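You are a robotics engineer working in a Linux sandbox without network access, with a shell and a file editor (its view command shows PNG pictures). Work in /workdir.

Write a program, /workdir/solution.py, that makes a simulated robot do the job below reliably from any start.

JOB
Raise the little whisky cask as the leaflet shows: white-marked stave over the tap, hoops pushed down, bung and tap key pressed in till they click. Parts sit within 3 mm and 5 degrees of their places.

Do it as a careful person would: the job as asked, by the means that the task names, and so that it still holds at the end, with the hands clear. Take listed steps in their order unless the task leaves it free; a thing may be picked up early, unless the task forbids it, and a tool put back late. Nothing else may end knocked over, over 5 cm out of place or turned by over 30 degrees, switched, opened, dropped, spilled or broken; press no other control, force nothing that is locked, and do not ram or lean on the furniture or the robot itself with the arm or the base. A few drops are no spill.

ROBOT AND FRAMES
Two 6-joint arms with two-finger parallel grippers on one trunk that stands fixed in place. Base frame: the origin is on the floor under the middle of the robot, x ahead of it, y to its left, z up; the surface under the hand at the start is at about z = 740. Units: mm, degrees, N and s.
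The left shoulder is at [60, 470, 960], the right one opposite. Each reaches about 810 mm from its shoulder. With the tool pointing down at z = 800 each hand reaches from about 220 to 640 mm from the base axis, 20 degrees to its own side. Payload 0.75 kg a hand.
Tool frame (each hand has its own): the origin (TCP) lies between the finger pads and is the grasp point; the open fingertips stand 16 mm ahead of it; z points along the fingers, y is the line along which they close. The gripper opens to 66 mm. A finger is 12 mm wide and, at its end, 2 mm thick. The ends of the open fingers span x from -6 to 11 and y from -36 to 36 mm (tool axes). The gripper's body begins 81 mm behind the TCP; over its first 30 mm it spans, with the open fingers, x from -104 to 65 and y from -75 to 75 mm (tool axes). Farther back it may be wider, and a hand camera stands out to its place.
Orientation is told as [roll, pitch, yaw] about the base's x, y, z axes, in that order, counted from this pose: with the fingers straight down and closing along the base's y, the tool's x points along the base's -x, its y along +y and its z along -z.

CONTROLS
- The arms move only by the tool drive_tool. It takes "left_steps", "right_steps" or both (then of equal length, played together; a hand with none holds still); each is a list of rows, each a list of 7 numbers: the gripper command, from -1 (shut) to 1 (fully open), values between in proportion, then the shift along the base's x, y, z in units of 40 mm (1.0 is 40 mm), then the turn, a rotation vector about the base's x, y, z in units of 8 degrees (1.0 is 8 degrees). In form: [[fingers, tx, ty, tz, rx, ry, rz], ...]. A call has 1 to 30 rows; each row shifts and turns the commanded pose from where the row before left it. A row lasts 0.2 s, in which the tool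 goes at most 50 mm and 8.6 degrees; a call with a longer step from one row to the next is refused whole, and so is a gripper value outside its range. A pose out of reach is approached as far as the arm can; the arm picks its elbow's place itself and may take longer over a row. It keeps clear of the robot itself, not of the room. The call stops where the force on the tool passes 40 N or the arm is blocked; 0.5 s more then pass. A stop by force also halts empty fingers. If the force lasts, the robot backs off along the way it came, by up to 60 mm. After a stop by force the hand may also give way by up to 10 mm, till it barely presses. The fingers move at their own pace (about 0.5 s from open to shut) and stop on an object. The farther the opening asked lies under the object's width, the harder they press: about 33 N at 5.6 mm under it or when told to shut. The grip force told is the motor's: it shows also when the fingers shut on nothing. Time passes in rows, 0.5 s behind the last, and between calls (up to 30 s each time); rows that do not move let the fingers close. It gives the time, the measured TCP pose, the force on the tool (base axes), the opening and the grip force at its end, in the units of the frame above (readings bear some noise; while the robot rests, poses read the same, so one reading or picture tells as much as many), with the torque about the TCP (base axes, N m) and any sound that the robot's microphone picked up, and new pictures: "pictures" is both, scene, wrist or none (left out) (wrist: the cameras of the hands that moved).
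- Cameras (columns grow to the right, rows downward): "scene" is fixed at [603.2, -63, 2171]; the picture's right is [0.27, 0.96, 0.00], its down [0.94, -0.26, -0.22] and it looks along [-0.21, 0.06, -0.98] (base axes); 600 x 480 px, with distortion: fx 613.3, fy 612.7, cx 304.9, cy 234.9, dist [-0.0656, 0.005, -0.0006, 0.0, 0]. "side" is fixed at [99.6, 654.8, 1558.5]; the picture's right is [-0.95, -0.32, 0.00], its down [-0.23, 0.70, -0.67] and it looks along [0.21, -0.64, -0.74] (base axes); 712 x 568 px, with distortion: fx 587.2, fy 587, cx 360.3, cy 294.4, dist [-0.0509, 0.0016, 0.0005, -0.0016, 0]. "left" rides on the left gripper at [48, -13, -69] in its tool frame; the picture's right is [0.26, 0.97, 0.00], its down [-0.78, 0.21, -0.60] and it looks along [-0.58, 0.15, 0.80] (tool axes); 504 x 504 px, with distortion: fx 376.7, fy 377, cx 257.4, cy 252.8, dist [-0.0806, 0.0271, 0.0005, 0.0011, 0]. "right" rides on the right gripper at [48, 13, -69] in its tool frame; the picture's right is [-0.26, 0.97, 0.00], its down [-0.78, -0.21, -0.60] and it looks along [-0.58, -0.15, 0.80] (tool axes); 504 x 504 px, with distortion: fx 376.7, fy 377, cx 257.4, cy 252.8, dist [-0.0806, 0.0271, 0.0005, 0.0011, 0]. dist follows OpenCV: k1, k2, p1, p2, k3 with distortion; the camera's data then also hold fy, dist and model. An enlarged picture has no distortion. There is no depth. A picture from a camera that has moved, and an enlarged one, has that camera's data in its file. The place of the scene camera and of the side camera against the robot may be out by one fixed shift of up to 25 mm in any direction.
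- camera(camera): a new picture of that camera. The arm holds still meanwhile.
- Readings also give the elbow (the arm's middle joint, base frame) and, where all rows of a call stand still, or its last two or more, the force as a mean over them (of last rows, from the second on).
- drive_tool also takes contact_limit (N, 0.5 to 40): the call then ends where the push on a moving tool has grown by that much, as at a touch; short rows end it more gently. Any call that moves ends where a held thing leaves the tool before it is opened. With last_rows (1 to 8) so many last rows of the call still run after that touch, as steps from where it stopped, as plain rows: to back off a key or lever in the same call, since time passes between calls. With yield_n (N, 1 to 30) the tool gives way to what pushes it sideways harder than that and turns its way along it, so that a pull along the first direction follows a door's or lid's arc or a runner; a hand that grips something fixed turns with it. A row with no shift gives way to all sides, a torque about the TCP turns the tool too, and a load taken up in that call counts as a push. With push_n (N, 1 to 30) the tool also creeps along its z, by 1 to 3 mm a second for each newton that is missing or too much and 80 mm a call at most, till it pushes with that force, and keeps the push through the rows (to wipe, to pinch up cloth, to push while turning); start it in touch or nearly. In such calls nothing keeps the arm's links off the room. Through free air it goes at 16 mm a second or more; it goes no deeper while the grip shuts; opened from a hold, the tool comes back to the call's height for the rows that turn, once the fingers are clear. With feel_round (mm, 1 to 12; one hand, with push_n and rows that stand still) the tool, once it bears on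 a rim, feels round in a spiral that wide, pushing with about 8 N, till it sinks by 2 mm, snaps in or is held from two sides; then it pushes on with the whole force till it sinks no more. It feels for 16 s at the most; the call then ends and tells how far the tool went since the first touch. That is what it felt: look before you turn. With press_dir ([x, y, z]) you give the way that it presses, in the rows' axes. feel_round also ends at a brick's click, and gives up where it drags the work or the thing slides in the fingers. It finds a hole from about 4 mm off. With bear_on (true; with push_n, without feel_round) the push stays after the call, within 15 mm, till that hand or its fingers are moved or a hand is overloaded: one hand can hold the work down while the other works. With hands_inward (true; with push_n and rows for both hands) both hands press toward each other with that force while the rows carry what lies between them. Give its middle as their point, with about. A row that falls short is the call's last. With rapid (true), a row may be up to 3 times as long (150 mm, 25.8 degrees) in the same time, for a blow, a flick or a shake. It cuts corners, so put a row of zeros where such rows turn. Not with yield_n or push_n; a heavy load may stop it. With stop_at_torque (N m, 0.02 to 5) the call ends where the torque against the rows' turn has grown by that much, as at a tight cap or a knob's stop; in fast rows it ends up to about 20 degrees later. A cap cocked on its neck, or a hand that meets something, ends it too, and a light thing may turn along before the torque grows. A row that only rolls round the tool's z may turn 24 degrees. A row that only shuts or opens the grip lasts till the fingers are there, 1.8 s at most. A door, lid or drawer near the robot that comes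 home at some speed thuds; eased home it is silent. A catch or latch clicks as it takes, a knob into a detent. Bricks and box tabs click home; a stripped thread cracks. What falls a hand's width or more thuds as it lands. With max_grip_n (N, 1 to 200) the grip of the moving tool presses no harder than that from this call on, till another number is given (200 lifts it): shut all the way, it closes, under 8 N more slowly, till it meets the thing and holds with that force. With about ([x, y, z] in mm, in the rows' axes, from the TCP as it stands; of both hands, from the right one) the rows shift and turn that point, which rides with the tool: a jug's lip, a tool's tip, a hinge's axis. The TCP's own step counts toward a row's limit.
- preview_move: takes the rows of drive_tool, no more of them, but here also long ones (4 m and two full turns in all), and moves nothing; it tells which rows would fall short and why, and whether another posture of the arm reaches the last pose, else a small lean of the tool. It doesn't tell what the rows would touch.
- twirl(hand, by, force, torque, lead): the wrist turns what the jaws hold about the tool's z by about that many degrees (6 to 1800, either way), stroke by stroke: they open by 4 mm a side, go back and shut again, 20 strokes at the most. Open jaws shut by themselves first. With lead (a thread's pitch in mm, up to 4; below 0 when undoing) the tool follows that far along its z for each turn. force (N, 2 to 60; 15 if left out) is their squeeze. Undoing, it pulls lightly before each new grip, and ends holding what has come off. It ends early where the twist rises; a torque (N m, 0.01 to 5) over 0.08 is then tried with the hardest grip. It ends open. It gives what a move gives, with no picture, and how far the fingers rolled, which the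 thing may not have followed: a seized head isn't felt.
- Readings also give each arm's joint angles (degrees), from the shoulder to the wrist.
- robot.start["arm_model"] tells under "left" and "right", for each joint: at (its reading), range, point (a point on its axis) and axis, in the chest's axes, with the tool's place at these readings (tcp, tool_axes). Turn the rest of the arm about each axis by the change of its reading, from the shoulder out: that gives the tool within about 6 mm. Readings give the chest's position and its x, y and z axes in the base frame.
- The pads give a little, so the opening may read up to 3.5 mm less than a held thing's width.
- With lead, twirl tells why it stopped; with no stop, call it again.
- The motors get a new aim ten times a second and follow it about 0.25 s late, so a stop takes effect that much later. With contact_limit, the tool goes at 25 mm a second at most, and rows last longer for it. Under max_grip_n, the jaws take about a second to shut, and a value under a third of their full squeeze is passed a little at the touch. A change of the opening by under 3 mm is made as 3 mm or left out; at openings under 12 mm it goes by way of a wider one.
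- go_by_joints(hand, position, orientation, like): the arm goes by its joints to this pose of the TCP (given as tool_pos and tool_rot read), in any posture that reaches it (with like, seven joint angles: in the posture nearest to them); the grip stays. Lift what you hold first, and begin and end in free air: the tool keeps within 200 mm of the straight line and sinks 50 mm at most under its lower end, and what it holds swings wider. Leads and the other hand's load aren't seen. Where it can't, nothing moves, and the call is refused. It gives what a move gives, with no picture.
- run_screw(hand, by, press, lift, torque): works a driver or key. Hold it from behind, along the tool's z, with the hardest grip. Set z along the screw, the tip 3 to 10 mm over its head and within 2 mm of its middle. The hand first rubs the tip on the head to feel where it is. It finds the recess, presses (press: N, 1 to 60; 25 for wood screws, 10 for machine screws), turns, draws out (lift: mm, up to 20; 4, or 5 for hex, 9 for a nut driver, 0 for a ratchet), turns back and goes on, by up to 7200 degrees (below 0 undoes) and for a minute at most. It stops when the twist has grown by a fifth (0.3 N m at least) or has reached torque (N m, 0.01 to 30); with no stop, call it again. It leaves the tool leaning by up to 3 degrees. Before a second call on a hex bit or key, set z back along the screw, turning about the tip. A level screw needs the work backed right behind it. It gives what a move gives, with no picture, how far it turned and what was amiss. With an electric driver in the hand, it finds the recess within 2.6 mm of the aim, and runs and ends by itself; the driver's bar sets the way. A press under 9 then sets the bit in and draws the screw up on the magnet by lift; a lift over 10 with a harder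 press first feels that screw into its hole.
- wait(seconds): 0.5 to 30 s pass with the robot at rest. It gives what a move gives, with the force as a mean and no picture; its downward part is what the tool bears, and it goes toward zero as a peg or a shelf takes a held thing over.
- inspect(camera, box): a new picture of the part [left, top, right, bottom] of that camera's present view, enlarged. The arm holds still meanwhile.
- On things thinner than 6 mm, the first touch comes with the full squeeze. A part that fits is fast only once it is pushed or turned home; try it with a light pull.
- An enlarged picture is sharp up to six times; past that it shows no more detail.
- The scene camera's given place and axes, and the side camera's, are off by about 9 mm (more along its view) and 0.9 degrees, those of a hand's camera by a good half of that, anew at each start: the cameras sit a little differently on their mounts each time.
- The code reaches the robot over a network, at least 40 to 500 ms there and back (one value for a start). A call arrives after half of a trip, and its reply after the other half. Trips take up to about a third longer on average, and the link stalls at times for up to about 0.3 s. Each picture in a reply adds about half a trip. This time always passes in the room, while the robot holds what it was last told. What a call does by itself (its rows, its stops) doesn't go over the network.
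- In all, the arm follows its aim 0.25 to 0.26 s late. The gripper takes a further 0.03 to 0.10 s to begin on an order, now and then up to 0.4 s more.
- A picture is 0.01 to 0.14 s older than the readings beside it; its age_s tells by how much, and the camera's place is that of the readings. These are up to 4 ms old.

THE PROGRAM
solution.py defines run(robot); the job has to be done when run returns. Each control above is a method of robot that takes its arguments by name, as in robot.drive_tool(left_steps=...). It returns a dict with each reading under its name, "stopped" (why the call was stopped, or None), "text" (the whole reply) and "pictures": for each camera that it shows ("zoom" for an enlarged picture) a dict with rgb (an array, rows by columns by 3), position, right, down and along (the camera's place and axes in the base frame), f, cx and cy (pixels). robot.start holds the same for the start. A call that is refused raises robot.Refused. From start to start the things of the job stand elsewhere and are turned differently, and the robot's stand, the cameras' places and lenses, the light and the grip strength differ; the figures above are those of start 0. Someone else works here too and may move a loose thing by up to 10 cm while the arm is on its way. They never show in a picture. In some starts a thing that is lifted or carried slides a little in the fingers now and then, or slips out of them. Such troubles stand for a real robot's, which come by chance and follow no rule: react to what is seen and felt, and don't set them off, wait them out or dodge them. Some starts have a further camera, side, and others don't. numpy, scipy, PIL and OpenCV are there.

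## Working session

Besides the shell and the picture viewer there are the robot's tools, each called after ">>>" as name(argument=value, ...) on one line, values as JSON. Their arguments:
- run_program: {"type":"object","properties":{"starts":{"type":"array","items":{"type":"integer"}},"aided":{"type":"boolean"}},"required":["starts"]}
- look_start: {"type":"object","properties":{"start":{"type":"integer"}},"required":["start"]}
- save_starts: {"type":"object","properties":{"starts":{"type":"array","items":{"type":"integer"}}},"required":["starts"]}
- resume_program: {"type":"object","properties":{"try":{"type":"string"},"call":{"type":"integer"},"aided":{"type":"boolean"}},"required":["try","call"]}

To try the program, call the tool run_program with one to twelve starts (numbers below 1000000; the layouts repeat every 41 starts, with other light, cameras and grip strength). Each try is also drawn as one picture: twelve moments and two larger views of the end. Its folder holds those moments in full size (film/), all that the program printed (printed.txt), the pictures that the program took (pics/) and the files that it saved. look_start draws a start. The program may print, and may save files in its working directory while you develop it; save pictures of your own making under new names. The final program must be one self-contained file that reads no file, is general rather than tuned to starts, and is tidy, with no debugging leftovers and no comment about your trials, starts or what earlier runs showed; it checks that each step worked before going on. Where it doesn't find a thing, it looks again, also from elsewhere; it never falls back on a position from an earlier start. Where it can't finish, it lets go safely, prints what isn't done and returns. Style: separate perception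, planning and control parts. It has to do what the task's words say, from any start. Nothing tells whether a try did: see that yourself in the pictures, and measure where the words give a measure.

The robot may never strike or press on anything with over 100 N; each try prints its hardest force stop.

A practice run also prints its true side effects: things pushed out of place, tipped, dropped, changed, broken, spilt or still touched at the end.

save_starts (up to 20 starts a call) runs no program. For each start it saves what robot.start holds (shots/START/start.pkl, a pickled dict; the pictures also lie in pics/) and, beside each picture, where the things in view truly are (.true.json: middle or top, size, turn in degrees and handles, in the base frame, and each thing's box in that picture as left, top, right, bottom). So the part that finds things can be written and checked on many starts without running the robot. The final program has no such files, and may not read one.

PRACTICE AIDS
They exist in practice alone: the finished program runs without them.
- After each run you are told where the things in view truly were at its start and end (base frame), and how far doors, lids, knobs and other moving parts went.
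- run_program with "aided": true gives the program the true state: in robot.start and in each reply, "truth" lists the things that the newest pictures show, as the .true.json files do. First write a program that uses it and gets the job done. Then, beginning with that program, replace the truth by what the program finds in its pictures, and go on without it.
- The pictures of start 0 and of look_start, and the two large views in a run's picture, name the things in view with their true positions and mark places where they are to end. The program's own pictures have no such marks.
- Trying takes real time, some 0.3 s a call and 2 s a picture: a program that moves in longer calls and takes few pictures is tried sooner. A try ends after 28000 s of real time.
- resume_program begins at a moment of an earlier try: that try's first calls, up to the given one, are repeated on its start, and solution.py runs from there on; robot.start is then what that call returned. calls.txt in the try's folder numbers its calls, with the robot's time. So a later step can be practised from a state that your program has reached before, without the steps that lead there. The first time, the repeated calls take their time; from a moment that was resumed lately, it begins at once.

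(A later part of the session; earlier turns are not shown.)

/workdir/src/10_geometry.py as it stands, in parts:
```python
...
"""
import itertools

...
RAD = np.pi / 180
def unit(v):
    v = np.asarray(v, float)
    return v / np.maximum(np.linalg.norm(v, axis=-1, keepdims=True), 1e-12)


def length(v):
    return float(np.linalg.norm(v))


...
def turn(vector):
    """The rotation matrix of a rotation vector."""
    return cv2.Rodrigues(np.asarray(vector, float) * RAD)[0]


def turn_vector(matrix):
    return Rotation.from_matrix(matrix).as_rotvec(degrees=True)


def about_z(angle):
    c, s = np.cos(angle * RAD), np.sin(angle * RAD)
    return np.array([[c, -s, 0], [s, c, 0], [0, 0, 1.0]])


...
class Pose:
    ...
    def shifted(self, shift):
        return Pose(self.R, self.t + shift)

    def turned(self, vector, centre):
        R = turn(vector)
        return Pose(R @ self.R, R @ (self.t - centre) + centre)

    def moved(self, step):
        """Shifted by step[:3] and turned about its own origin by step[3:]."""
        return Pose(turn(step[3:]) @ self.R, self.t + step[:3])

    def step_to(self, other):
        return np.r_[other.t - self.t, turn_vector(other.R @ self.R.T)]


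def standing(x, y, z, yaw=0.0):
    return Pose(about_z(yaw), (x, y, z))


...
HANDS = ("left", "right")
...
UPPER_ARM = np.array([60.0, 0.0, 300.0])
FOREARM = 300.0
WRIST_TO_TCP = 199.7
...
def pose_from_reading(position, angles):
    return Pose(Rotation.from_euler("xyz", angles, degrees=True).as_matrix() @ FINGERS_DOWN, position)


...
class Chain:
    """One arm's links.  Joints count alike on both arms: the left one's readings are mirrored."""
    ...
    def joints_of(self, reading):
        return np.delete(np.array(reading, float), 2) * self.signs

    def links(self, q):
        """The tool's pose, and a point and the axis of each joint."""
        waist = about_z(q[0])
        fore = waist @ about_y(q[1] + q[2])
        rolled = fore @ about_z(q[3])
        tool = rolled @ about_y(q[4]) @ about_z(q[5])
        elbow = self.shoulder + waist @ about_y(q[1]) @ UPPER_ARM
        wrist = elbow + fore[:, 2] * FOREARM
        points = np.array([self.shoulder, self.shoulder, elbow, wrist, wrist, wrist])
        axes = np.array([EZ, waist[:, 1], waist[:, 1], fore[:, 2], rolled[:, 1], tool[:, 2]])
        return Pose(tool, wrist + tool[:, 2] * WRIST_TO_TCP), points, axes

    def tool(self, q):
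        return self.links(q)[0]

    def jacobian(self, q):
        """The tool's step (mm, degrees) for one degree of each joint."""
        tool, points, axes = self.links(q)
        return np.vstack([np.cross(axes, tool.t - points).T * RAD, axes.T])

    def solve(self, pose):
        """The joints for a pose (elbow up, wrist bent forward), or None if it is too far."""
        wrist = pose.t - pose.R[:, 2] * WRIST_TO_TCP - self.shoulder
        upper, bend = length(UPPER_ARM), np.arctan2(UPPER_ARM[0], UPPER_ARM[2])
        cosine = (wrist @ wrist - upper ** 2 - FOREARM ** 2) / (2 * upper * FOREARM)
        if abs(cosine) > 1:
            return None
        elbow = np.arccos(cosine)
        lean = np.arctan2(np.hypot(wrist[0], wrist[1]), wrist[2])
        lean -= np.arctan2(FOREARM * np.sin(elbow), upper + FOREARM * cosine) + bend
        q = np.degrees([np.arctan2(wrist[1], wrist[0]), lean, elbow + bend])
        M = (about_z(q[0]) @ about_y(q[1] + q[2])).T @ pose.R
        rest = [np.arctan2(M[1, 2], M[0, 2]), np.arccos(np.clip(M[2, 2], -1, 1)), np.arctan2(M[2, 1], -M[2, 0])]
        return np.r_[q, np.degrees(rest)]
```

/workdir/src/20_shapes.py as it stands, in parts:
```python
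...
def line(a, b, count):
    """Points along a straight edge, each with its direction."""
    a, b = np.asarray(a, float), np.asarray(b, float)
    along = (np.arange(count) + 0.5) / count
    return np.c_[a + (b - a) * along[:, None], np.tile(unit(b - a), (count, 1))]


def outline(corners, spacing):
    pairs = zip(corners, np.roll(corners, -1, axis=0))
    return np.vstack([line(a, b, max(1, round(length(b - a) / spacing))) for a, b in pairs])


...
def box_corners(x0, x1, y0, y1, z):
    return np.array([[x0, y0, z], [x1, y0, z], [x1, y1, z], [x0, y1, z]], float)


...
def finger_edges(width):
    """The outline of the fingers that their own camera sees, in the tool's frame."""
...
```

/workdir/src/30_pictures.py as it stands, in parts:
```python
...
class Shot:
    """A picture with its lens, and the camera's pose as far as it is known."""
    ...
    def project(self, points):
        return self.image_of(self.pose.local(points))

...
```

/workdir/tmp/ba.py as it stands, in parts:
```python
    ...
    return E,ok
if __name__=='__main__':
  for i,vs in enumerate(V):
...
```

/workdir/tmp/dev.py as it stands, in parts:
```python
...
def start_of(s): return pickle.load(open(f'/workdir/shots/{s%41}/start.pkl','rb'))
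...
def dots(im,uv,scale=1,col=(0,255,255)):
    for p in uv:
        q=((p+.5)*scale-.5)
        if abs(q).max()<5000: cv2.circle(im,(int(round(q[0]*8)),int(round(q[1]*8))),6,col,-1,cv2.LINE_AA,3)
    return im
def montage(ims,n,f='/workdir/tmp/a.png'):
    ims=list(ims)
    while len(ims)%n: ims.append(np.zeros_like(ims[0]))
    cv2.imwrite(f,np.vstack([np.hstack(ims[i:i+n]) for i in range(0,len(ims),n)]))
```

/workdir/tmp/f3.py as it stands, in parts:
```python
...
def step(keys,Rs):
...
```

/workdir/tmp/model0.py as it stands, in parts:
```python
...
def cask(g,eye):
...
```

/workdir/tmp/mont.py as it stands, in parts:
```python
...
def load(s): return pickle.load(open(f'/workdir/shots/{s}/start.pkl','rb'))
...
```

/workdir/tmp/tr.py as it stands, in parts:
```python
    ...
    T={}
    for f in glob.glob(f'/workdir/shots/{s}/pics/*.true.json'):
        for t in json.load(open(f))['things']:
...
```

View /workdir/start0/pics/000_side.png

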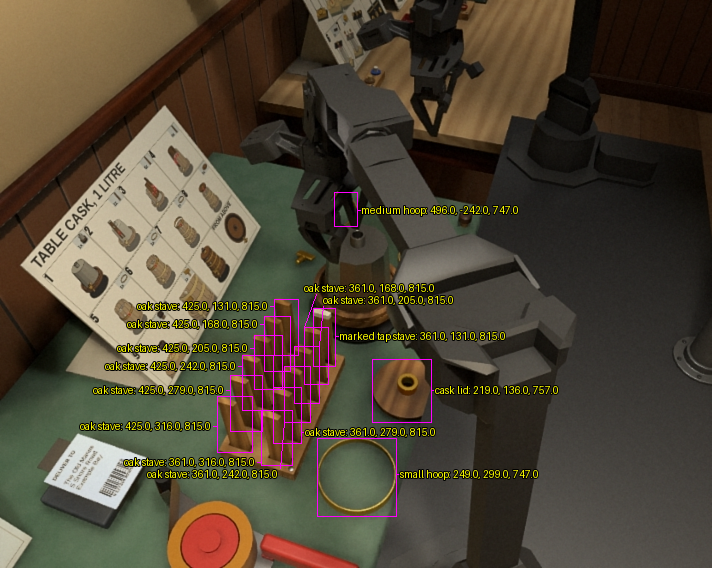

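```bash
cd /workdir && cat tmp/dev.py tmp/c1.py tmp/grid.py solution.py && ls runs/006_start2/pics runs/004_start2/pics | head -80
```

```text
import os,glob,pickle,json,time,sys
os.environ['OMP_NUM_THREADS']='1'; os.environ['OPENBLAS_NUM_THREADS']='1'
for f in sorted(glob.glob('/workdir/src/[0-9]*.py')): exec(compile(open(f).read(),f,'exec'))
np.set_printoptions(precision=2,suppress=True,linewidth=200)
def start_of(s): return pickle.load(open(f'/workdir/shots/{s%41}/start.pkl','rb'))
def canvas(shot,scale=1): return cv2.resize((255*(shot.rgb[...,::-1]/255)**0.7).astype(np.uint8),None,fx=scale,fy=scale,interpolation=cv2.INTER_CUBIC)
def dots(im,uv,scale=1,col=(0,255,255)):
    for p in uv:
        q=((p+.5)*scale-.5)
        if abs(q).max()<5000: cv2.circle(im,(int(round(q[0]*8)),int(round(q[1]*8))),6,col,-1,cv2.LINE_AA,3)
    return im
def montage(ims,n,f='/workdir/tmp/a.png'):
    ims=list(ims)
    while len(ims)%n: ims.append(np.zeros_like(ims[0]))
    cv2.imwrite(f,np.vstack([np.hstack(ims[i:i+n]) for i in range(0,len(ims),n)]))
exec(open('/workdir/tmp/dev.py').read())
out={}; ims=[]
for s in (1,2,6,10):
    m,log=pickle.load(open(f'runs/007_start{s}/log.pkl','rb')); st=start_of(s)
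    rack=standing(m[0],m[1],TABLE); base=standing(m[0]-11,m[1]-135.9,TABLE,180)
    things=[(BASE,base),(RACK,rack)]+[(STAVE,rack@RACK.slot(i)) for i in range(12)]
    for h in HANDS:
        ch=Chain(h,st); sh=Shot(st['pictures'][h]); mount,fit=find_mount(sh,pose_from_reading(st[h+'_tool_pos'],st[h+'_tool_rot']),66); print(s,h,mount.t,fit.support)
        rows=[]; prev=None; t0=time.time()
        for hh,qc,r in log:
            if hh!=h: continue
            q=ch.joints_of(r[h+'_joint angles'])
            if r['pictures']:
                tool=pose_from_reading(r[h+'_tool_pos'],r[h+'_tool_rot']); sh=Shot(r['pictures'][h]); sh.pose=tool@mount; cover_fingers(sh,tool,r[h+'_gripper_width'])
                fit=locate_camera(sh,things,[],(12,12,12,4,4,4),50); true=sh.pose@mount.inverse()
                dq=np.linalg.solve(ch.jacobian(q),tool.step_to(true))
                rows.append(dict(q=q,qc=qc,tool=tool,cam=sh.pose,info=fit.information,sup=fit.support,n=fit.count,dq=dq,prev=prev,F=np.r_[r[h+'_ft_force'],r[h+'_moment']]))
                if s==10 and h=='left' and len(ims)<8: 
                    im=dots(canvas(sh),sh.project(seen_edges(sh,things)[:,:3])); im[sh.free==0,2]+=40; ims.append(cv2.resize(im,(380,380),interpolation=cv2.INTER_AREA))
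            prev=q
        out[s,h]=(mount,rows); print(time.time()-t0,np.array([r['sup'] for r in rows]))
pickle.dump(out,open('tmp/c1.pkl','wb')); montage(ims,4)
for r in out[10,'left'][1]: print(r['q'].round(0),r['dq'],round(r['sup'],2),r['n'])
import sys,cv2,numpy as np
out=sys.argv[1]; n=int(sys.argv[2]); size=int(sys.argv[3]); fs=sys.argv[4:]
ims=[]
for f in fs:
    i=cv2.imread(f); h,w=i.shape[:2]; s=size/max(h,w); i=cv2.resize(i,(int(w*s),int(h*s)),interpolation=cv2.INTER_AREA if s<1 else cv2.INTER_CUBIC)
    c=np.zeros((size,size,3),np.uint8); c[:i.shape[0],:i.shape[1]]=i
    cv2.putText(c,'/'.join(f.split('/')[-3::2])[:40] if f.count('/')>2 else f.split('/')[-1],(4,14),0,0.45,(0,255,255),1)
    ims.append(c)
while len(ims)%n: ims.append(np.zeros_like(ims[0]))
cv2.imwrite(out,np.vstack([np.hstack(ims[i:i+n]) for i in range(0,len(ims),n)]))
import numpy as np, time, pickle
from scipy.spatial.transform import Rotation as Ro
R0=np.diag([-1.,1,-1])
def Rof(rpy): return Ro.from_euler('xyz',rpy,degrees=True).as_matrix()@R0
def rpy_of(R): return Ro.from_matrix(R@R0).as_euler('xyz',degrees=True)
def rv(v): return Ro.from_rotvec(v,degrees=True).as_matrix()
def logR(R): return Ro.from_matrix(R).as_rotvec(degrees=True)
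def Rz(a): c,s=np.cos(np.radians(a)),np.sin(np.radians(a)); return np.array([[c,-s,0],[s,c,0],[0,0,1.]])
def Ry(a): c,s=np.cos(np.radians(a)),np.sin(np.radians(a)); return np.array([[c,0,s],[0,1,0],[-s,0,c]])
def Rx(a): c,s=np.cos(np.radians(a)),np.sin(np.radians(a)); return np.array([[1,0,0],[0,c,-s],[0,s,c]])
SH={'left':np.array([60,470,960.]),'right':np.array([60,-470,960.])}
SG={'left':np.array([-1,1,1,-1,1,-1]),'right':np.ones(6)}
LT=199.7
LO=np.array([-175,-104,2,-175,-105,-175]);HI=np.array([175,70,178,175,126,175])
def chain(h,q):
    R1=Rz(q[0]);R2=R1@Ry(q[1]);R3=R1@Ry(q[1]+q[2]);R4=R3@Rz(q[3]);R5=R4@Ry(q[4]);R=R5@Rz(q[5])
    s=SH[h];e=s+R2@[60,0,300];w=e+R3[:,2]*300;p=w+R[:,2]*LT
    return p,R,np.array([s,s,e,w,w,w]),np.array([R1[:,2],R1[:,1],R1[:,1],R3[:,2],R4[:,1],R[:,2]])
def fk(h,q): return chain(h,q)[:2]
def jac(h,q):
    p,R,O,A=chain(h,q); return np.vstack([np.cross(A,p-O).T,A.T])
def ik(h,p,R):
    w=p-R[:,2]*LT-SH[h]; a=np.degrees(np.arctan2(w[1],w[0])); r=np.hypot(w[0],w[1]); d=np.linalg.norm(w); U=np.hypot(60,300); b=np.degrees(np.arctan2(60,300))
    c=(d*d-U*U-9e4)/(2*U*300)
    if abs(c)>1: return None
    e=np.arccos(c); q2=np.degrees(np.arctan2(r,w[2])-np.arctan2(300*np.sin(e),U+300*np.cos(e)))-b; q3=np.degrees(e)+b
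    M=(Rz(a)@Ry(q2+q3)).T@R
    return np.array([a,q2,q3,np.degrees(np.arctan2(M[1,2],M[0,2])),np.degrees(np.arccos(np.clip(M[2,2],-1,1))),np.degrees(np.arctan2(M[2,1],-M[2,0]))])
def qof(h,r): return np.delete(np.array(r[h+'_joint angles']),2)*SG[h]
CAM={'left':(np.array([48,-13,-69.]),np.array([[0.26,0.97,0],[-0.78,0.21,-0.6],[-0.58,0.15,0.8]]).T),
     'right':(np.array([48,13,-69.]),np.array([[-0.26,0.97,0],[-0.78,-0.21,-0.6],[-0.58,-0.15,0.8]]).T)}
def run(robot):
    r=robot.start; log=[]; rng=np.random.default_rng(1)
    m=[t['centre'] for t in r['truth'] if 'marked' in t['name']][0]; C=np.array([m[0]-11,m[1]-136,860.]); K=np.array([m[0]+32,m[1]+90,820.])
    cmd={h:ik(h,np.array(r[h+'_tool_pos']),Rof(r[h+'_tool_rot'])) for h in SH}
    def goq(h,q,g=1,pic=None):
        nonlocal r
        a=cmd[h]; n=int(max(2,np.ceil(np.linalg.norm(fk(h,q)[0]-fk(h,a)[0])/25),np.ceil(np.abs(q-a).sum()/8)))
        P=[fk(h,a+(q-a)*i/n) for i in range(n+1)]
        rows=[[g]+list((B[0]-A[0])/40)+list(logR(B[1]@A[1].T)/8) for A,B in zip(P,P[1:])]+[[g,0,0,0,0,0,0]]*2
        for i in range(0,len(rows),30):
            t=time.time(); k=dict(pictures='wrist') if pic and i+30>=len(rows) else {}
            r=robot.drive_tool(**{h+'_steps':rows[i:i+30]},**k)
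            print(h,len(rows[i:i+30]),bool(k),round(time.time()-t,2),r['time_s'],r['stopped'],(qof(h,r)-q).round(1))
        cmd[h]=q; log.append((h,q,{k:v for k,v in r.items() if k!='truth'}))
    park={h:ik(h,SH[h]*[1,1,0]+[250,0,1080],Rof([0,0,0])) for h in SH}
    goq('right',park['right'])
    for h in ('left','right'):
        n=0; cand=[]
        while len(cand)<16:
            T=C if (h=='right' or rng.random()<.55) else K
            R=rv(np.r_[rng.normal(0,22,2),0])@Rof([0,0,rng.uniform(-180,180)]); c,M=CAM[h]
            ax=R@M@np.array([rng.uniform(-.15,.15),rng.uniform(-.4,-.1),1.]); ax/=np.linalg.norm(ax)
            p=T-ax*rng.uniform(200,330)-R@c; q=ik(h,p,R)
            if q is None or (q<LO+8).any() or (q>HI-8).any() or q[2]<22 or q[4]<25 or abs(q[3])>80 or p[2]<985 or R[2,2]>-.7: continue
            cand.append(q)
        cand.sort(key=lambda q:q[5])
        for i,q in enumerate(cand):
            def low(a,b): return min(fk(h,a+(b-a)*u)[0][2] for u in np.linspace(0,1,20))
            if low(cmd[h],q)<975: continue
            g=[1,1,0,-.6,1,-1][i%6]
            goq(h,q,g,1)
            if i%4==1:
                d=np.array([2,-1,-2,3,3,4.]); goq(h,q+d,g); goq(h,q,g,1)
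                d=np.array([-2,-1,-2,-3,-3,-4.]); goq(h,q+d,g); goq(h,q,g,1)
        goq(h,park[h])
    pickle.dump((m,log),open('log.pkl','wb'))
runs/004_start2/pics:
000_left.json
000_left.png
000_right.json
000_right.png
000_scene.json
000_scene.png
000_side.json
000_side.png
001_zoom.json
001_zoom.png
002_zoom.json
002_zoom.png
003_zoom.json
003_zoom.png
004_zoom.json
004_zoom.png
005_zoom.json
005_zoom.png
006_zoom.json
006_zoom.png
007_zoom.json
007_zoom.png
008_zoom.json
008_zoom.png
009_zoom.json
009_zoom.png
010_zoom.json
010_zoom.png
011_zoom.json
011_zoom.png
012_zoom.json
012_zoom.png
013_zoom.json
013_zoom.png
014_side.json
014_side.png

runs/006_start2/pics:
000_left.json
000_left.png
000_right.json
000_right.png
000_scene.json
000_scene.png
000_side.json
000_side.png
003_right.json
003_right.png
004_zoom.json
004_zoom.png
007_right.json
007_right.png
008_zoom.json
008_zoom.png
010_right.json
010_right.png
011_zoom.json
011_zoom.png
013_right.json
013_right.png
014_zoom.json
014_zoom.png
017_right.json
017_right.png
018_zoom.json
018_zoom.png
020_right.json
020_right.png
021_zoom.json
021_zoom.png
025_right.json
025_right.png
026_zoom.json
026_zoom.png
028_right.json
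028_right.png
029_zoom.json
029_zoom.png
032_right.json
```

```bash
cd /workdir && ls runs/006_start2/pics/*.png | wc -l && python tmp/grid.py tmp/a.png 5 300 $(ls runs/006_start2/pics/*zoom.png)
```

```text
36
```

View /workdir/tmp/a.png

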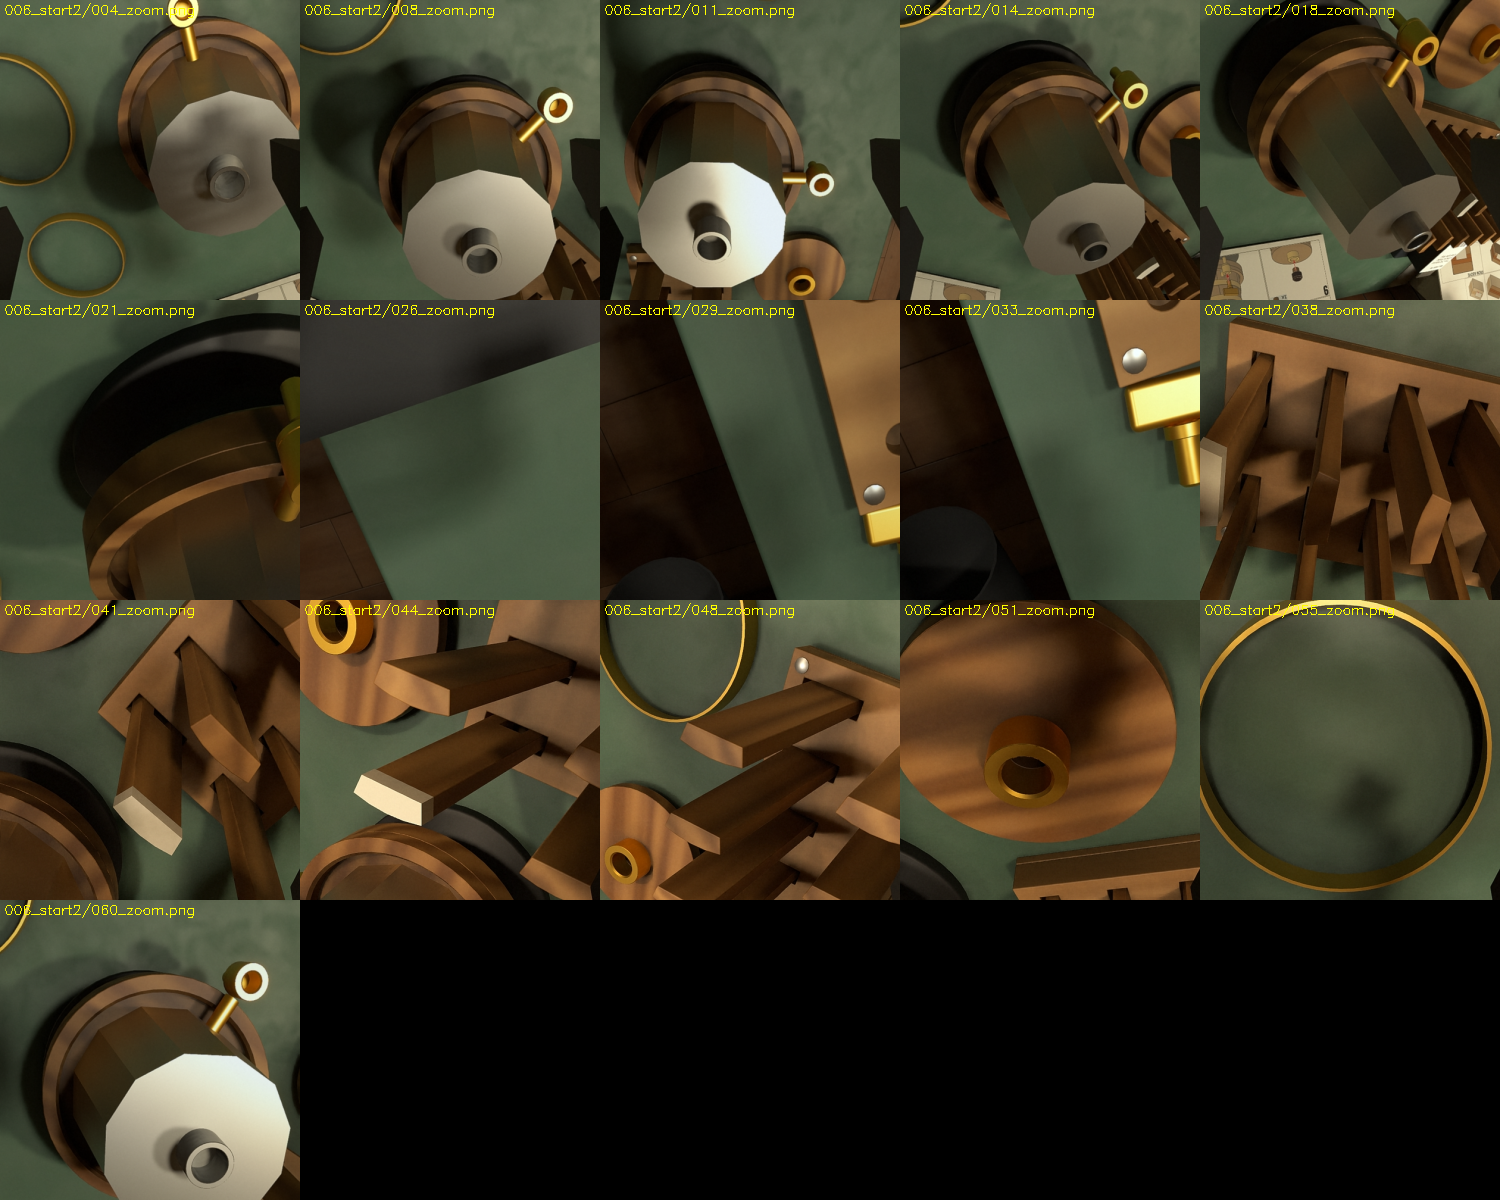

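```bash
cd /workdir && cat > tmp/c2.py <<'E'
exec(open('/workdir/tmp/dev.py').read())
from scipy.optimize import least_squares
D=pickle.load(open('tmp/c1.pkl','rb'))
def torques(ch,q):
    tool,pts,ax=ch.links(q)
    masses=[(0.8,(pts[1]+pts[2])/2*1.0,1),(0.6,pts[2]*0.55+pts[3]*0.45,2),(0.45,pts[3]*0.85+pts[2]*0.15,3),(0.35,tool((0,0,-150)),4),(0.45,tool((5,0,-90)),5)]
    t=np.zeros(6)
    for m,c,j in masses:
        t[:j+1]+=(np.cross(c-pts[:j+1],-EZ*9.81*m)*ax[:j+1]).sum(1)/1000
    return t
def fit(s,h,use,verbose=False):
    mount,rows=D[s,h]; rows=[r for r in rows if r['sup']>.5]; ch=Chain(h,start_of(s))
    T=np.array([torques(ch,r['q']) for r in rows])
    S=np.array([np.sign(r['q']-r['prev'])*(abs(r['q']-r['prev'])>.3) if r['prev'] is not None else np.zeros(6) for r in rows])
    sig=np.r_[[3]*6,[.6]*3,[.5]*3,[1.5,1.5,1.5,.3,.3,.3],np.array([0,.5,.5,2,2,2])*('c' in use),[.3*('b' in use)]*6,[.01*('g' in use)]*6,[2*('l' in use)]*3,[.5*('e' in use)]*12]
    def errs(x):
        p=x*sig; out=[]
        for r,t,sg in zip(rows,T,S):
            q=r['q']; dq=p[:6]+p[18:24]*t+p[24:30]*sg+p[30:36]*q+p[39:45]*np.sin(q*RAD)+p[45:51]*np.cos(q*RAD)
            tool,pts,ax=ch.links(q+dq)
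            tool=tool.shifted(unit(pts[2]-pts[1])*p[36]+unit(pts[3]-pts[2])*p[37]+tool.R[:,2]*p[38])
            cam=(tool@mount.moved(p[6:12])).shifted(p[12:15]).turned(p[15:18],np.array([400,50,850.]))
            out.append(cam.step_to(r['cam']))
        return np.array(out)
    L=[np.linalg.cholesky(np.linalg.inv(np.linalg.inv(r['info'])+np.diag([.1]*3+[.02]*3)**2)).T for r in rows]
    f=lambda x: np.r_[np.concatenate([l@e for l,e in zip(L,errs(x))]),x]
    sol=least_squares(f,np.zeros(len(sig)),loss='soft_l1',f_scale=3); e=errs(sol.x); p=sol.x*sig
    far=np.array([ee[:3]+np.cross(ee[3:]*RAD,r['cam'].R[:,2]*230) for ee,r in zip(e,rows)])
    print(s,h,use.ljust(5),'rms pos',np.sqrt((e[:,:3]**2).mean(0)),'rot',np.sqrt((e[:,3:]**2).mean(0)),'far',np.sqrt((far**2).mean(0)),'max',np.linalg.norm(far,axis=1).max().round(1),round(sol.cost))
    if verbose: print('   off',p[:6],'mnt',p[6:12],'obj',p[12:18],'\n   comp',p[18:24],'back',p[24:30],'gain',p[30:36]*100,'len',p[36:39])
for k in D:
    for use in ('','c','cb','cbg','cbgle'): fit(*k,use,use=='cbg')
E
python tmp/c2.py
```

```text
1 left       rms pos [0.28 0.32 0.34] rot [0.08 0.06 0.05] far [0.23 0.25 0.37] max 0.9 75
1 left c     rms pos [0.29 0.29 0.38] rot [0.08 0.07 0.05] far [0.21 0.23 0.4 ] max 0.9 67
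1 left cb    rms pos [0.29 0.26 0.38] rot [0.08 0.06 0.06] far [0.21 0.19 0.41] max 0.9 58
1 left cbg   rms pos [0.3  0.3  0.36] rot [0.08 0.07 0.05] far [0.21 0.16 0.36] max 0.8 53
   off [-1.28 -0.07  0.65  2.8   0.13 -2.38] mnt [ 0.21 -0.11 -0.14 -0.01  0.06 -0.03] obj [-1.31 -0.01 -4.29  0.08  0.72  0.39] 
   comp [ 0.   -0.08 -0.13 -0.39  0.08 -0.5 ] back [ 0.02 -0.01 -0.    0.01  0.02  0.02] gain [-0.08  0.43 -0.32 -0.59 -0.63 -0.01] len [0. 0. 0.]
1 left cbgle rms pos [0.3  0.28 0.3 ] rot [0.06 0.05 0.05] far [0.21 0.17 0.33] max 0.7 40
1 right       rms pos [0.56 0.62 0.48] rot [0.08 0.09 0.1 ] far [0.54 0.54 0.44] max 2.9 130
1 right c     rms pos [0.53 0.57 0.43] rot [0.07 0.08 0.08] far [0.53 0.54 0.45] max 2.9 114
1 right cb    rms pos [0.53 0.57 0.43] rot [0.07 0.08 0.08] far [0.53 0.54 0.46] max 2.9 113
1 right cbg   rms pos [0.57 0.5  0.51] rot [0.08 0.09 0.08] far [0.46 0.39 0.46] max 2.3 92
   off [-1.86 -0.05 -0.16  3.96  0.13 -0.15] mnt [ 0.18 -0.06 -0.38 -0.1  -0.01  0.06] obj [ 0.84 -1.14  2.02 -0.15 -0.38  0.68] 
   comp [-0.   -0.03 -0.11 -1.23  1.26  0.52] back [-0.   -0.03 -0.01  0.01  0.    0.01] gain [-0.1   1.52  1.22 -1.22  1.57  0.05] len [0. 0. 0.]
1 right cbgle rms pos [0.56 0.43 0.42] rot [0.07 0.08 0.1 ] far [0.41 0.31 0.36] max 1.7 80
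2 left       rms pos [0.46 0.24 0.32] rot [0.05 0.07 0.03] far [0.34 0.25 0.38] max 1.0 63
2 left c     rms pos [0.34 0.24 0.31] rot [0.04 0.06 0.03] far [0.29 0.25 0.34] max 0.8 54
2 left cb    rms pos [0.33 0.25 0.29] rot [0.05 0.06 0.03] far [0.29 0.24 0.33] max 1.1 52
2 left cbg   rms pos [0.32 0.22 0.27] rot [0.06 0.06 0.04] far [0.27 0.22 0.32] max 1.1 45
   off [ 0.15 -0.03  0.4   0.02  1.31  3.09] mnt [ 0.38  0.03 -0.4   0.16 -0.21  0.02] obj [ 1.32 -0.71  0.62  0.07 -0.16 -0.21] 
   comp [ 0.    0.08 -0.25 -0.2  -0.23 -0.52] back [-0.   -0.02 -0.01 -0.   -0.   -0.03] gain [-0.05 -0.83  0.28 -0.04 -0.05 -0.01] len [0. 0. 0.]
2 left cbgle rms pos [0.3  0.21 0.25] rot [0.05 0.06 0.04] far [0.26 0.2  0.28] max 0.8 38
2 right       rms pos [0.43 0.29 0.35] rot [0.07 0.07 0.05] far [0.27 0.22 0.38] max 1.0 53
2 right c     rms pos [0.45 0.25 0.34] rot [0.07 0.08 0.05] far [0.27 0.2  0.37] max 1.0 49
2 right cb    rms pos [0.41 0.23 0.33] rot [0.06 0.07 0.06] far [0.25 0.19 0.35] max 1.1 43
2 right cbg   rms pos [0.42 0.23 0.34] rot [0.06 0.07 0.06] far [0.26 0.19 0.35] max 1.1 42
   off [-0.55 -0.44 -0.73  0.61  0.94  2.9 ] mnt [ 0.45 -0.06 -0.2  -0.1  -0.    0.18] obj [ 0.93  0.51  0.35 -0.07 -0.15  0.21] 
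   comp [ 0.    0.07  0.19 -0.07  0.18 -1.01] back [ 0.01 -0.03 -0.01 -0.01 -0.02 -0.03] gain [ 0.05 -0.57 -0.01  0.03  0.15 -0.01] len [0. 0. 0.]
2 right cbgle rms pos [0.33 0.2  0.31] rot [0.05 0.06 0.06] far [0.21 0.18 0.29] max 0.8 35
6 left       rms pos [0.38 0.38 0.47] rot [0.05 0.07 0.07] far [0.29 0.28 0.45] max 1.3 46
6 left c     rms pos [0.37 0.38 0.42] rot [0.05 0.06 0.07] far [0.29 0.28 0.39] max 1.2 44
6 left cb    rms pos [0.34 0.37 0.45] rot [0.04 0.06 0.07] far [0.27 0.26 0.42] max 1.2 39
6 left cbg   rms pos [0.35 0.36 0.46] rot [0.04 0.06 0.07] far [0.27 0.25 0.44] max 1.3 37
   off [ 0.43  0.68 -0.66 -0.74  1.9  -0.5 ] mnt [ 0.32 -0.25 -0.19 -0.06  0.    0.06] obj [ 1.71 -0.98  0.53  0.03 -0.07 -0.25] 
   comp [-0.   -0.05  0.04  0.29 -0.27 -0.3 ] back [-0.01 -0.02  0.    0.01 -0.01 -0.01] gain [-0.09  0.46 -0.05  0.42 -0.21 -0.03] len [0. 0. 0.]
6 left cbgle rms pos [0.32 0.4  0.45] rot [0.04 0.05 0.07] far [0.26 0.25 0.41] max 1.3 35
6 right       rms pos [0.5  0.4  0.79] rot [0.12 0.1  0.07] far [0.49 0.61 0.84] max 4.2 212
6 right c     rms pos [0.39 0.36 0.75] rot [0.09 0.08 0.08] far [0.42 0.5  0.74] max 3.0 174
6 right cb    rms pos [0.43 0.41 0.6 ] rot [0.06 0.08 0.07] far [0.43 0.5  0.59] max 2.6 132
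6 right cbg   rms pos [0.42 0.43 0.58] rot [0.05 0.08 0.06] far [0.42 0.48 0.55] max 2.2 111
   off [-1.46  0.79  2.55  2.79  2.54  2.17] mnt [ 0.42  0.16  0.64  0.06 -0.03  0.05] obj [ 0.28 -1.    0.95  0.01  0.43  0.34] 
   comp [-0.   -0.14 -0.63  1.42 -0.34  0.38] back [ 0.   -0.06  0.02 -0.01  0.04 -0.02] gain [-0.23  1.64 -0.06  1.36 -0.61  0.03] len [0. 0. 0.]
6 right cbgle rms pos [0.42 0.32 0.53] rot [0.05 0.08 0.1 ] far [0.34 0.29 0.52] max 1.4 71
10 left       rms pos [0.4  0.53 0.39] rot [0.05 0.07 0.08] far [0.36 0.34 0.34] max 0.9 68
10 left c     rms pos [0.42 0.54 0.41] rot [0.05 0.08 0.08] far [0.36 0.34 0.34] max 1.0 65
10 left cb    rms pos [0.42 0.54 0.41] rot [0.05 0.07 0.08] far [0.35 0.35 0.34] max 1.0 63
10 left cbg   rms pos [0.35 0.62 0.42] rot [0.06 0.08 0.09] far [0.3  0.37 0.32] max 1.0 55
   off [-1.36 -0.06 -1.57  3.66  0.28  1.34] mnt [ 0.25  0.15  0.71  0.02 -0.09 -0.07] obj [-0.29 -0.76 -1.42  0.13  0.14  0.26] 
   comp [-0.    0.03  0.11 -0.38 -0.07  0.2 ] back [-0.    0.    0.    0.01  0.01  0.01] gain [ 0.11  0.17  0.47 -0.52  0.18  0.02] len [0. 0. 0.]
10 left cbgle rms pos [0.29 0.63 0.42] rot [0.06 0.07 0.09] far [0.28 0.36 0.33] max 1.1 50
10 right       rms pos [0.41 0.42 0.48] rot [0.08 0.07 0.08] far [0.36 0.3  0.49] max 1.2 93
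10 right c     rms pos [0.46 0.35 0.46] rot [0.08 0.07 0.08] far [0.34 0.28 0.42] max 1.0 80
10 right cb    rms pos [0.42 0.38 0.46] rot [0.07 0.07 0.09] far [0.28 0.23 0.37] max 0.8 61
10 right cbg   rms pos [0.42 0.41 0.45] rot [0.07 0.08 0.1 ] far [0.26 0.23 0.37] max 0.8 58
   off [ 0.4  -0.65  0.78 -1.77  0.6  -5.27] mnt [-0.29 -0.21  0.22 -0.17  0.23 -0.06] obj [ 0.72  0.62  0.44 -0.08  0.13  0.12] 
   comp [-0.    0.08 -0.23  0.12 -0.22  0.64] back [-0.01 -0.    0.04 -0.01 -0.03 -0.03] gain [ 0.11 -0.3   0.4  -0.35  0.14 -0.  ] len [0. 0. 0.]
10 right cbgle rms pos [0.39 0.36 0.42] rot [0.08 0.07 0.07] far [0.25 0.23 0.33] max 0.8 50
```

```bash
cd /workdir
cat > tmp/o1.py <<'E'
exec(open('/workdir/tmp/dev.py').read())
def marked(s):
    for f in glob.glob(f'shots/{s}/pics/*.true.json'):
        d=json.load(open(f)); d=d if isinstance(d,list) else d.get('things',d)
        for t in d:
            if 'marked' in t['name']: return np.array(t.get('centre',t.get('middle')))
LAY={(361,131):[0],(361,180):[1,17,20,36,38],(411,130):[2,9,22,24,25,28,34],(411,280):[3,29,30],(361,230):[4,12],(411,330):[5,8,26,37],(411,180):[6,19],(461,130):[7,31],(511,231):[10,13,39],(411,230):[11,18,23,27],(461,230):[14,16,33,35],(461,180):[15],(461,81):[21],(361,-20):[32]}
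M={s:np.array(k) for k,v in LAY.items() for s in v}
pickle.dump(M,open('tmp/marked.pkl','wb'))
def ortho(s,cam,c):
    sh=Shot(start_of(s)['pictures'][cam]); xs=np.arange(450,-350,-2.); ys=np.arange(700,-600,-2.)
    X,Y=np.meshgrid(xs+c[0],ys+c[1],indexing='ij'); P=np.dstack([X,Y,0*X+745])
    im=cv2.remap(sh.rgb,sh.project(P).astype(np.float32),None,cv2.INTER_LINEAR)
    return im
if __name__=='__main__':
    A=np.array([ortho(s,'scene',M[s]-(11,136)) for s in range(40)])
    g=lambda im:(255*(im[...,::-1]/255)**0.7).astype(np.uint8)
    ims=[g(np.median(A,0))]+[g(A[s]) for s in (5,7,10,32,33)]
    for im in ims:
        for k in range(-300,500,100): cv2.putText(im,str(k),(0,(450-k)//2+4),0,.35,(0,255,255))
        for k in range(-500,700,100): cv2.putText(im,str(k),((700-k)//2-10,395),0,.35,(0,255,255))
    montage(ims,2)
E
python tmp/o1.py
```

```text
(no output)
```

View /workdir/tmp/a.png

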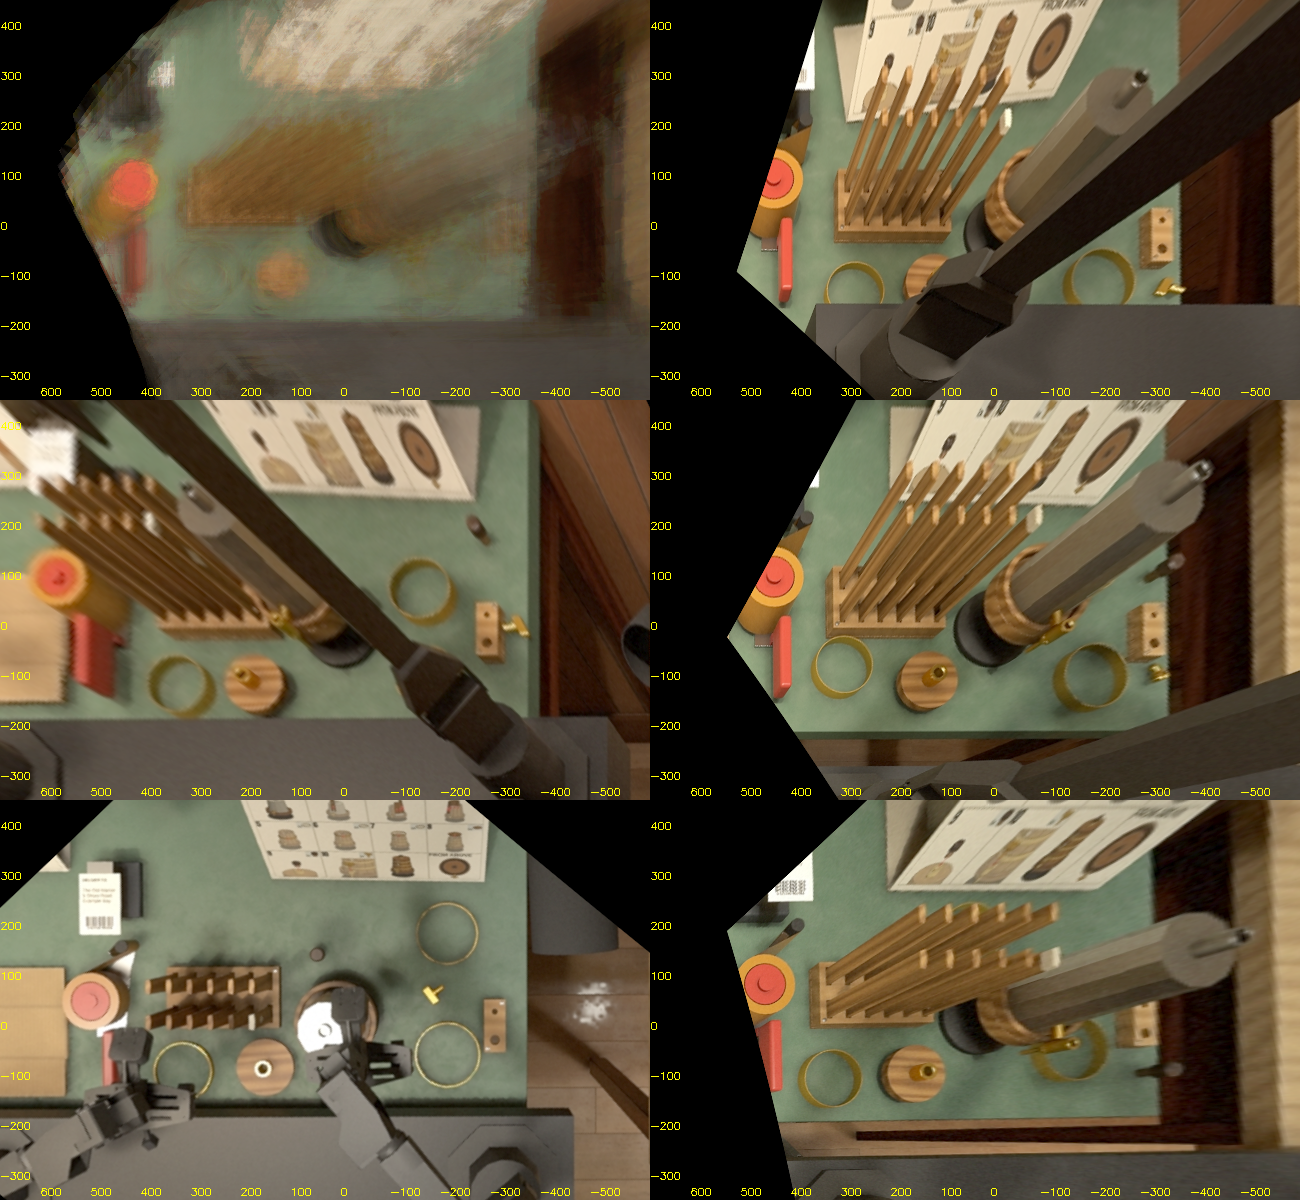

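```bash
cd /workdir && cat > tmp/o2.py <<'E'
exec(open('/workdir/tmp/dev.py').read())
shots=[Shot(start_of(s)['pictures'][c]) for s in range(40) for c in ('scene','side') if c in start_of(s)['pictures']]
xs=np.arange(0,400,2.); ys=np.arange(-400,400,8.); X,Y=np.meshgrid(xs,ys,indexing='ij')
for z in range(740,930,15):
    G=[]
    for sh in shots:
        im=cv2.remap(sh.tone,sh.project(np.dstack([X,Y,0*X+z])).astype(np.float32),None,cv2.INTER_LINEAR)
        g=np.median(np.linalg.norm(im[2:]-im[:-2],axis=2),axis=1); G.append(np.minimum(g,20))
    g=cv2.GaussianBlur(np.mean(G,0),(0,0),1.5).ravel(); print(z,xs[1+g.argmax()],g.max().round(1))
for s in (0,5,32): print(start_of(s)['chest position'])
E
python tmp/o2.py; python tmp/grid.py tmp/a.png 3 500 $(for s in 5 12 21; do ls shots/$s/pics/*side.png 2>/dev/null || ls shots/$s/pics/*scene.png; done)
```

```text
740 196.0 6.4
755 188.0 6.9
770 192.0 7.1
785 196.0 7.3
800 198.0 8.2
815 198.0 8.9
830 194.0 8.0
845 196.0 7.9
860 200.0 7.6
875 202.0 7.4
890 204.0 7.4
905 208.0 6.9
920 210.0 6.6
[0.1, -0.1, 959.9]
[-0.1, 0.0, 960.0]
[0.1, 0.1, 960.1]
```

View /workdir/tmp/a.png

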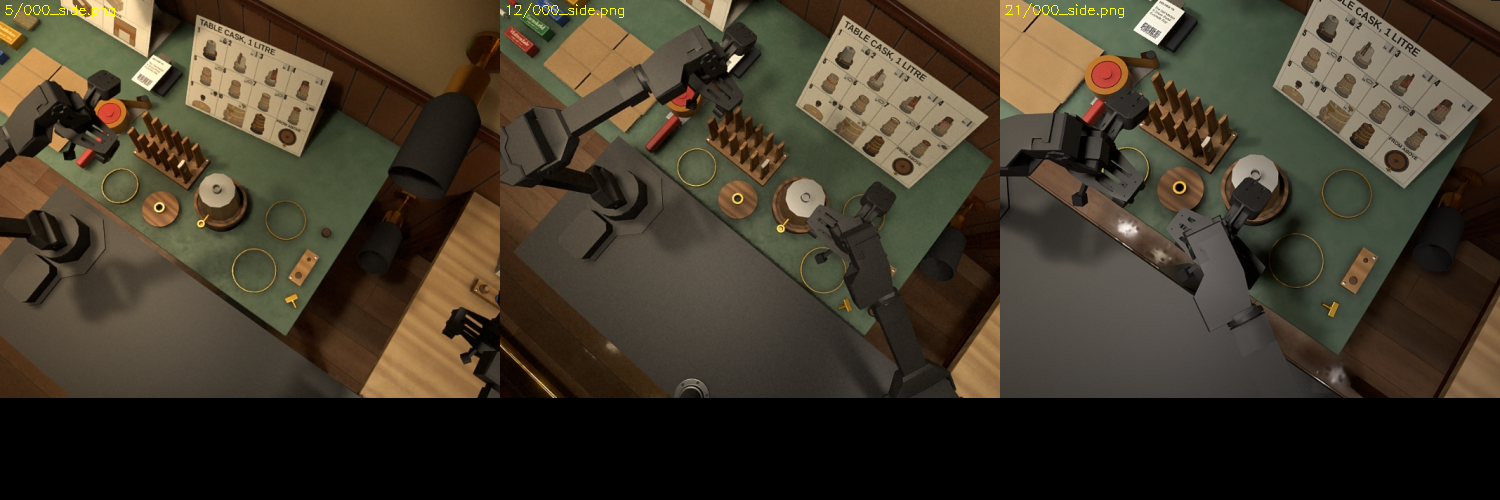

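```bash
cd /workdir
python - <<'E'
import re
s=open('src/10_geometry.py').read()
a=s.index('def about_z'); b=s.index('def standing')
new='''def about(axis, angle):
    """The rotation about x, y or z (0, 1, 2); for many angles, many rotations."""
    angle = np.asarray(angle, float) * RAD
    i, j = (axis + 1) % 3, (axis + 2) % 3
    R = np.zeros(angle.shape + (3, 3))
    R[..., axis, axis] = 1
    R[..., i, i] = R[..., j, j] = np.cos(angle)
    R[..., j, i] = np.sin(angle)
    R[..., i, j] = -R[..., j, i]
    return R


about_x, about_y, about_z = (functools.partial(about, axis) for axis in range(3))


def rotated(R, v):
    return (R @ np.asarray(v, float)[..., None])[..., 0]


class Pose:
    """A rigid placement, or an array of them; a @ b is b, given in a's frame, seen from outside."""
    __slots__ = ("R", "t")

    def __init__(self, R=None, t=(0, 0, 0)):
        self.R = np.eye(3) if R is None else np.asarray(R, float)
        self.t = np.asarray(t, float)

    @staticmethod
    def stack(poses):
        return Pose([pose.R for pose in poses], [pose.t for pose in poses])

    def __getitem__(self, index):
        return Pose(self.R[index], self.t[index])

    def __matmul__(self, other):
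        return Pose(self.R @ other.R, rotated(self.R, other.t) + self.t)

    def __call__(self, points):
        points = np.asarray(points, float)
        return points @ self.R.swapaxes(-1, -2) + (self.t[..., None, :] if points.ndim > 1 else self.t)

    def inverse(self):
        back = self.R.swapaxes(-1, -2)
        return Pose(back, -rotated(back, self.t))

    def local(self, points):
        return (np.asarray(points, float) - self.t) @ self.R

    def shifted(self, shift):
        t = self.t + shift
        return Pose(np.broadcast_to(self.R, t.shape[:-1] + (3, 3)), t)

    def turned(self, vector, centre):
        R = turn(vector)
        return Pose(R @ self.R, rotated(R, self.t - centre) + centre)

    def moved(self, step):
        """Shifted by step[:3] and turned about its own origin by step[3:]."""
        return Pose(turn(step[..., 3:]) @ self.R, self.t + step[..., :3])

    def step_to(self, other):
        return np.concatenate([other.t - self.t, turn_vector(other.R @ self.R.swapaxes(-1, -2))], -1)


'''
s=s[:a]+new+s[b:]
s=s.replace('import itertools','import functools\nimport itertools')
s=s.replace('''    """The rotation matrix of a rotation vector."""
    return cv2.Rodrigues(np.asarray(vector, float) * RAD)[0]''','''    """The rotation matrix of a rotation vector."""
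    return Rotation.from_rotvec(np.array(vector, float), degrees=True).as_matrix()''')
s=s.replace('Rotation.from_matrix(matrix)','Rotation.from_matrix(np.array(matrix))')
a=s.index('    def links')
s=s[:a]+'''    def links(self, q):
        """The tool's pose, and a point and the axis of each joint."""
        waist = about_z(q[..., 0])
        fore = waist @ about_y(q[..., 1] + q[..., 2])
        rolled = fore @ about_z(q[..., 3])
        tool = rolled @ about_y(q[..., 4]) @ about_z(q[..., 5])
        elbow = self.shoulder + waist @ about_y(q[..., 1]) @ UPPER_ARM
        wrist = elbow + fore[..., 2] * FOREARM
        shoulder = self.shoulder + 0 * elbow
        points = np.stack([shoulder, shoulder, elbow, wrist, wrist, wrist], -2)
        axes = np.stack([waist[..., 2], waist[..., 1], waist[..., 1], fore[..., 2], rolled[..., 1], tool[..., 2]], -2)
        return Pose(tool, wrist + tool[..., 2] * WRIST_TO_TCP), points, axes

    def tool(self, q):
        return self.links(q)[0]

    def jacobian(self, q, point=None):
        """The step (mm, degrees) of the tool, or of a point riding on it, for one degree of each joint."""
        tool, points, axes = self.links(q)
        levers = (tool.t if point is None else point)[..., None, :] - points
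        return np.concatenate([np.cross(axes, levers) * RAD, axes], -1).swapaxes(-1, -2)

    def solve(self, pose):
        """The joints for a pose (elbow up, wrist bent forward); not numbers where it is too far."""
        wrist = pose.t - pose.R[..., 2] * WRIST_TO_TCP - self.shoulder
        upper, bend = length(UPPER_ARM), np.arctan2(UPPER_ARM[0], UPPER_ARM[2])
        cosine = ((wrist ** 2).sum(-1) - upper ** 2 - FOREARM ** 2) / (2 * upper * FOREARM)
        elbow = np.arccos(np.where(np.abs(cosine) <= 1, cosine, np.nan))
        lean = np.arctan2(np.hypot(wrist[..., 0], wrist[..., 1]), wrist[..., 2])
        lean = lean - np.arctan2(FOREARM * np.sin(elbow), upper + FOREARM * cosine) - bend
        waist = np.arctan2(wrist[..., 1], wrist[..., 0])
        M = (about_z(waist / RAD) @ about_y((lean + elbow + bend) / RAD)).swapaxes(-1, -2) @ pose.R
        return np.stack([waist, lean, elbow + bend, np.arctan2(M[..., 1, 2], M[..., 0, 2]),
                         np.arccos(np.clip(M[..., 2, 2], -1, 1)), np.arctan2(M[..., 2, 1], -M[..., 2, 0])], -1) / RAD
'''
open('src/10_geometry.py','w').write(s)
E
cat > tmp/g1.py <<'E'
exec(open('/workdir/tmp/dev.py').read())
st=start_of(0); ch=Chain('left',st); q=ch.joints_of(st['left_joint angles']); Q=np.array([q,q+3]); print(ch.solve(ch.tool(Q))-Q, ch.jacobian(Q).shape)
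ims=[]
for s in range(40):
    st=start_of(s)
    if 'side' not in st['pictures']: continue
    sh=Shot(st['pictures']['side'])
    for h in HANDS:
        T=pose_from_reading(st[h+'_tool_pos'],st[h+'_tool_rot']); v=unit(T.local(sh.pose.t)); c=sh.project(T((0,0,-90)))
        if (c<130).any() or (c>sh.size-130).any(): continue
        ims.append((v,s,h,sh,T,c))
pick=sorted(ims,key=lambda r:-abs(r[0][1]))[:4]+sorted(ims,key=lambda r:-abs(r[0][0]))[:2]
out=[]
for v,s,h,sh,T,c in pick:
    im=(255*(cv2.resize(sh.rgb[...,::-1],None,fx=2,fy=2,interpolation=cv2.INTER_CUBIC)/255)**0.5).astype(np.uint8)
    P=np.vstack([outline(box_corners(-104,65,-75,75,z),10)[:,:3] for z in (-81,-111)]); dots(im,sh.project(T(P)),2)
    dots(im,sh.project(T(np.vstack([finger_edges(66)[:,:3],line((0,0,0),(0,0,-200),20)[:,:3],[[48,13*(1 if h=='right' else -1),-69]]]))),2,(0,0,255))
    x,y=(c*2).astype(int); out.append(im[y-230:y+230,x-230:x+230]); print(s,h,v)
montage(out,3)
E
python tmp/g1.py
```

```text
[[-0.  0.  0.  0. -0. -0.]
 [-0.  0. -0. -0.  0.  0.]] (2, 6, 6)
0 left [ 0.31  0.69 -0.65]
17 left [-0.12 -0.5  -0.85]
10 right [-0.01  0.45 -0.89]
15 left [ 0.24 -0.41 -0.88]
11 right [-0.47  0.12 -0.87]
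33 right [-0.47  0.1  -0.88]
```

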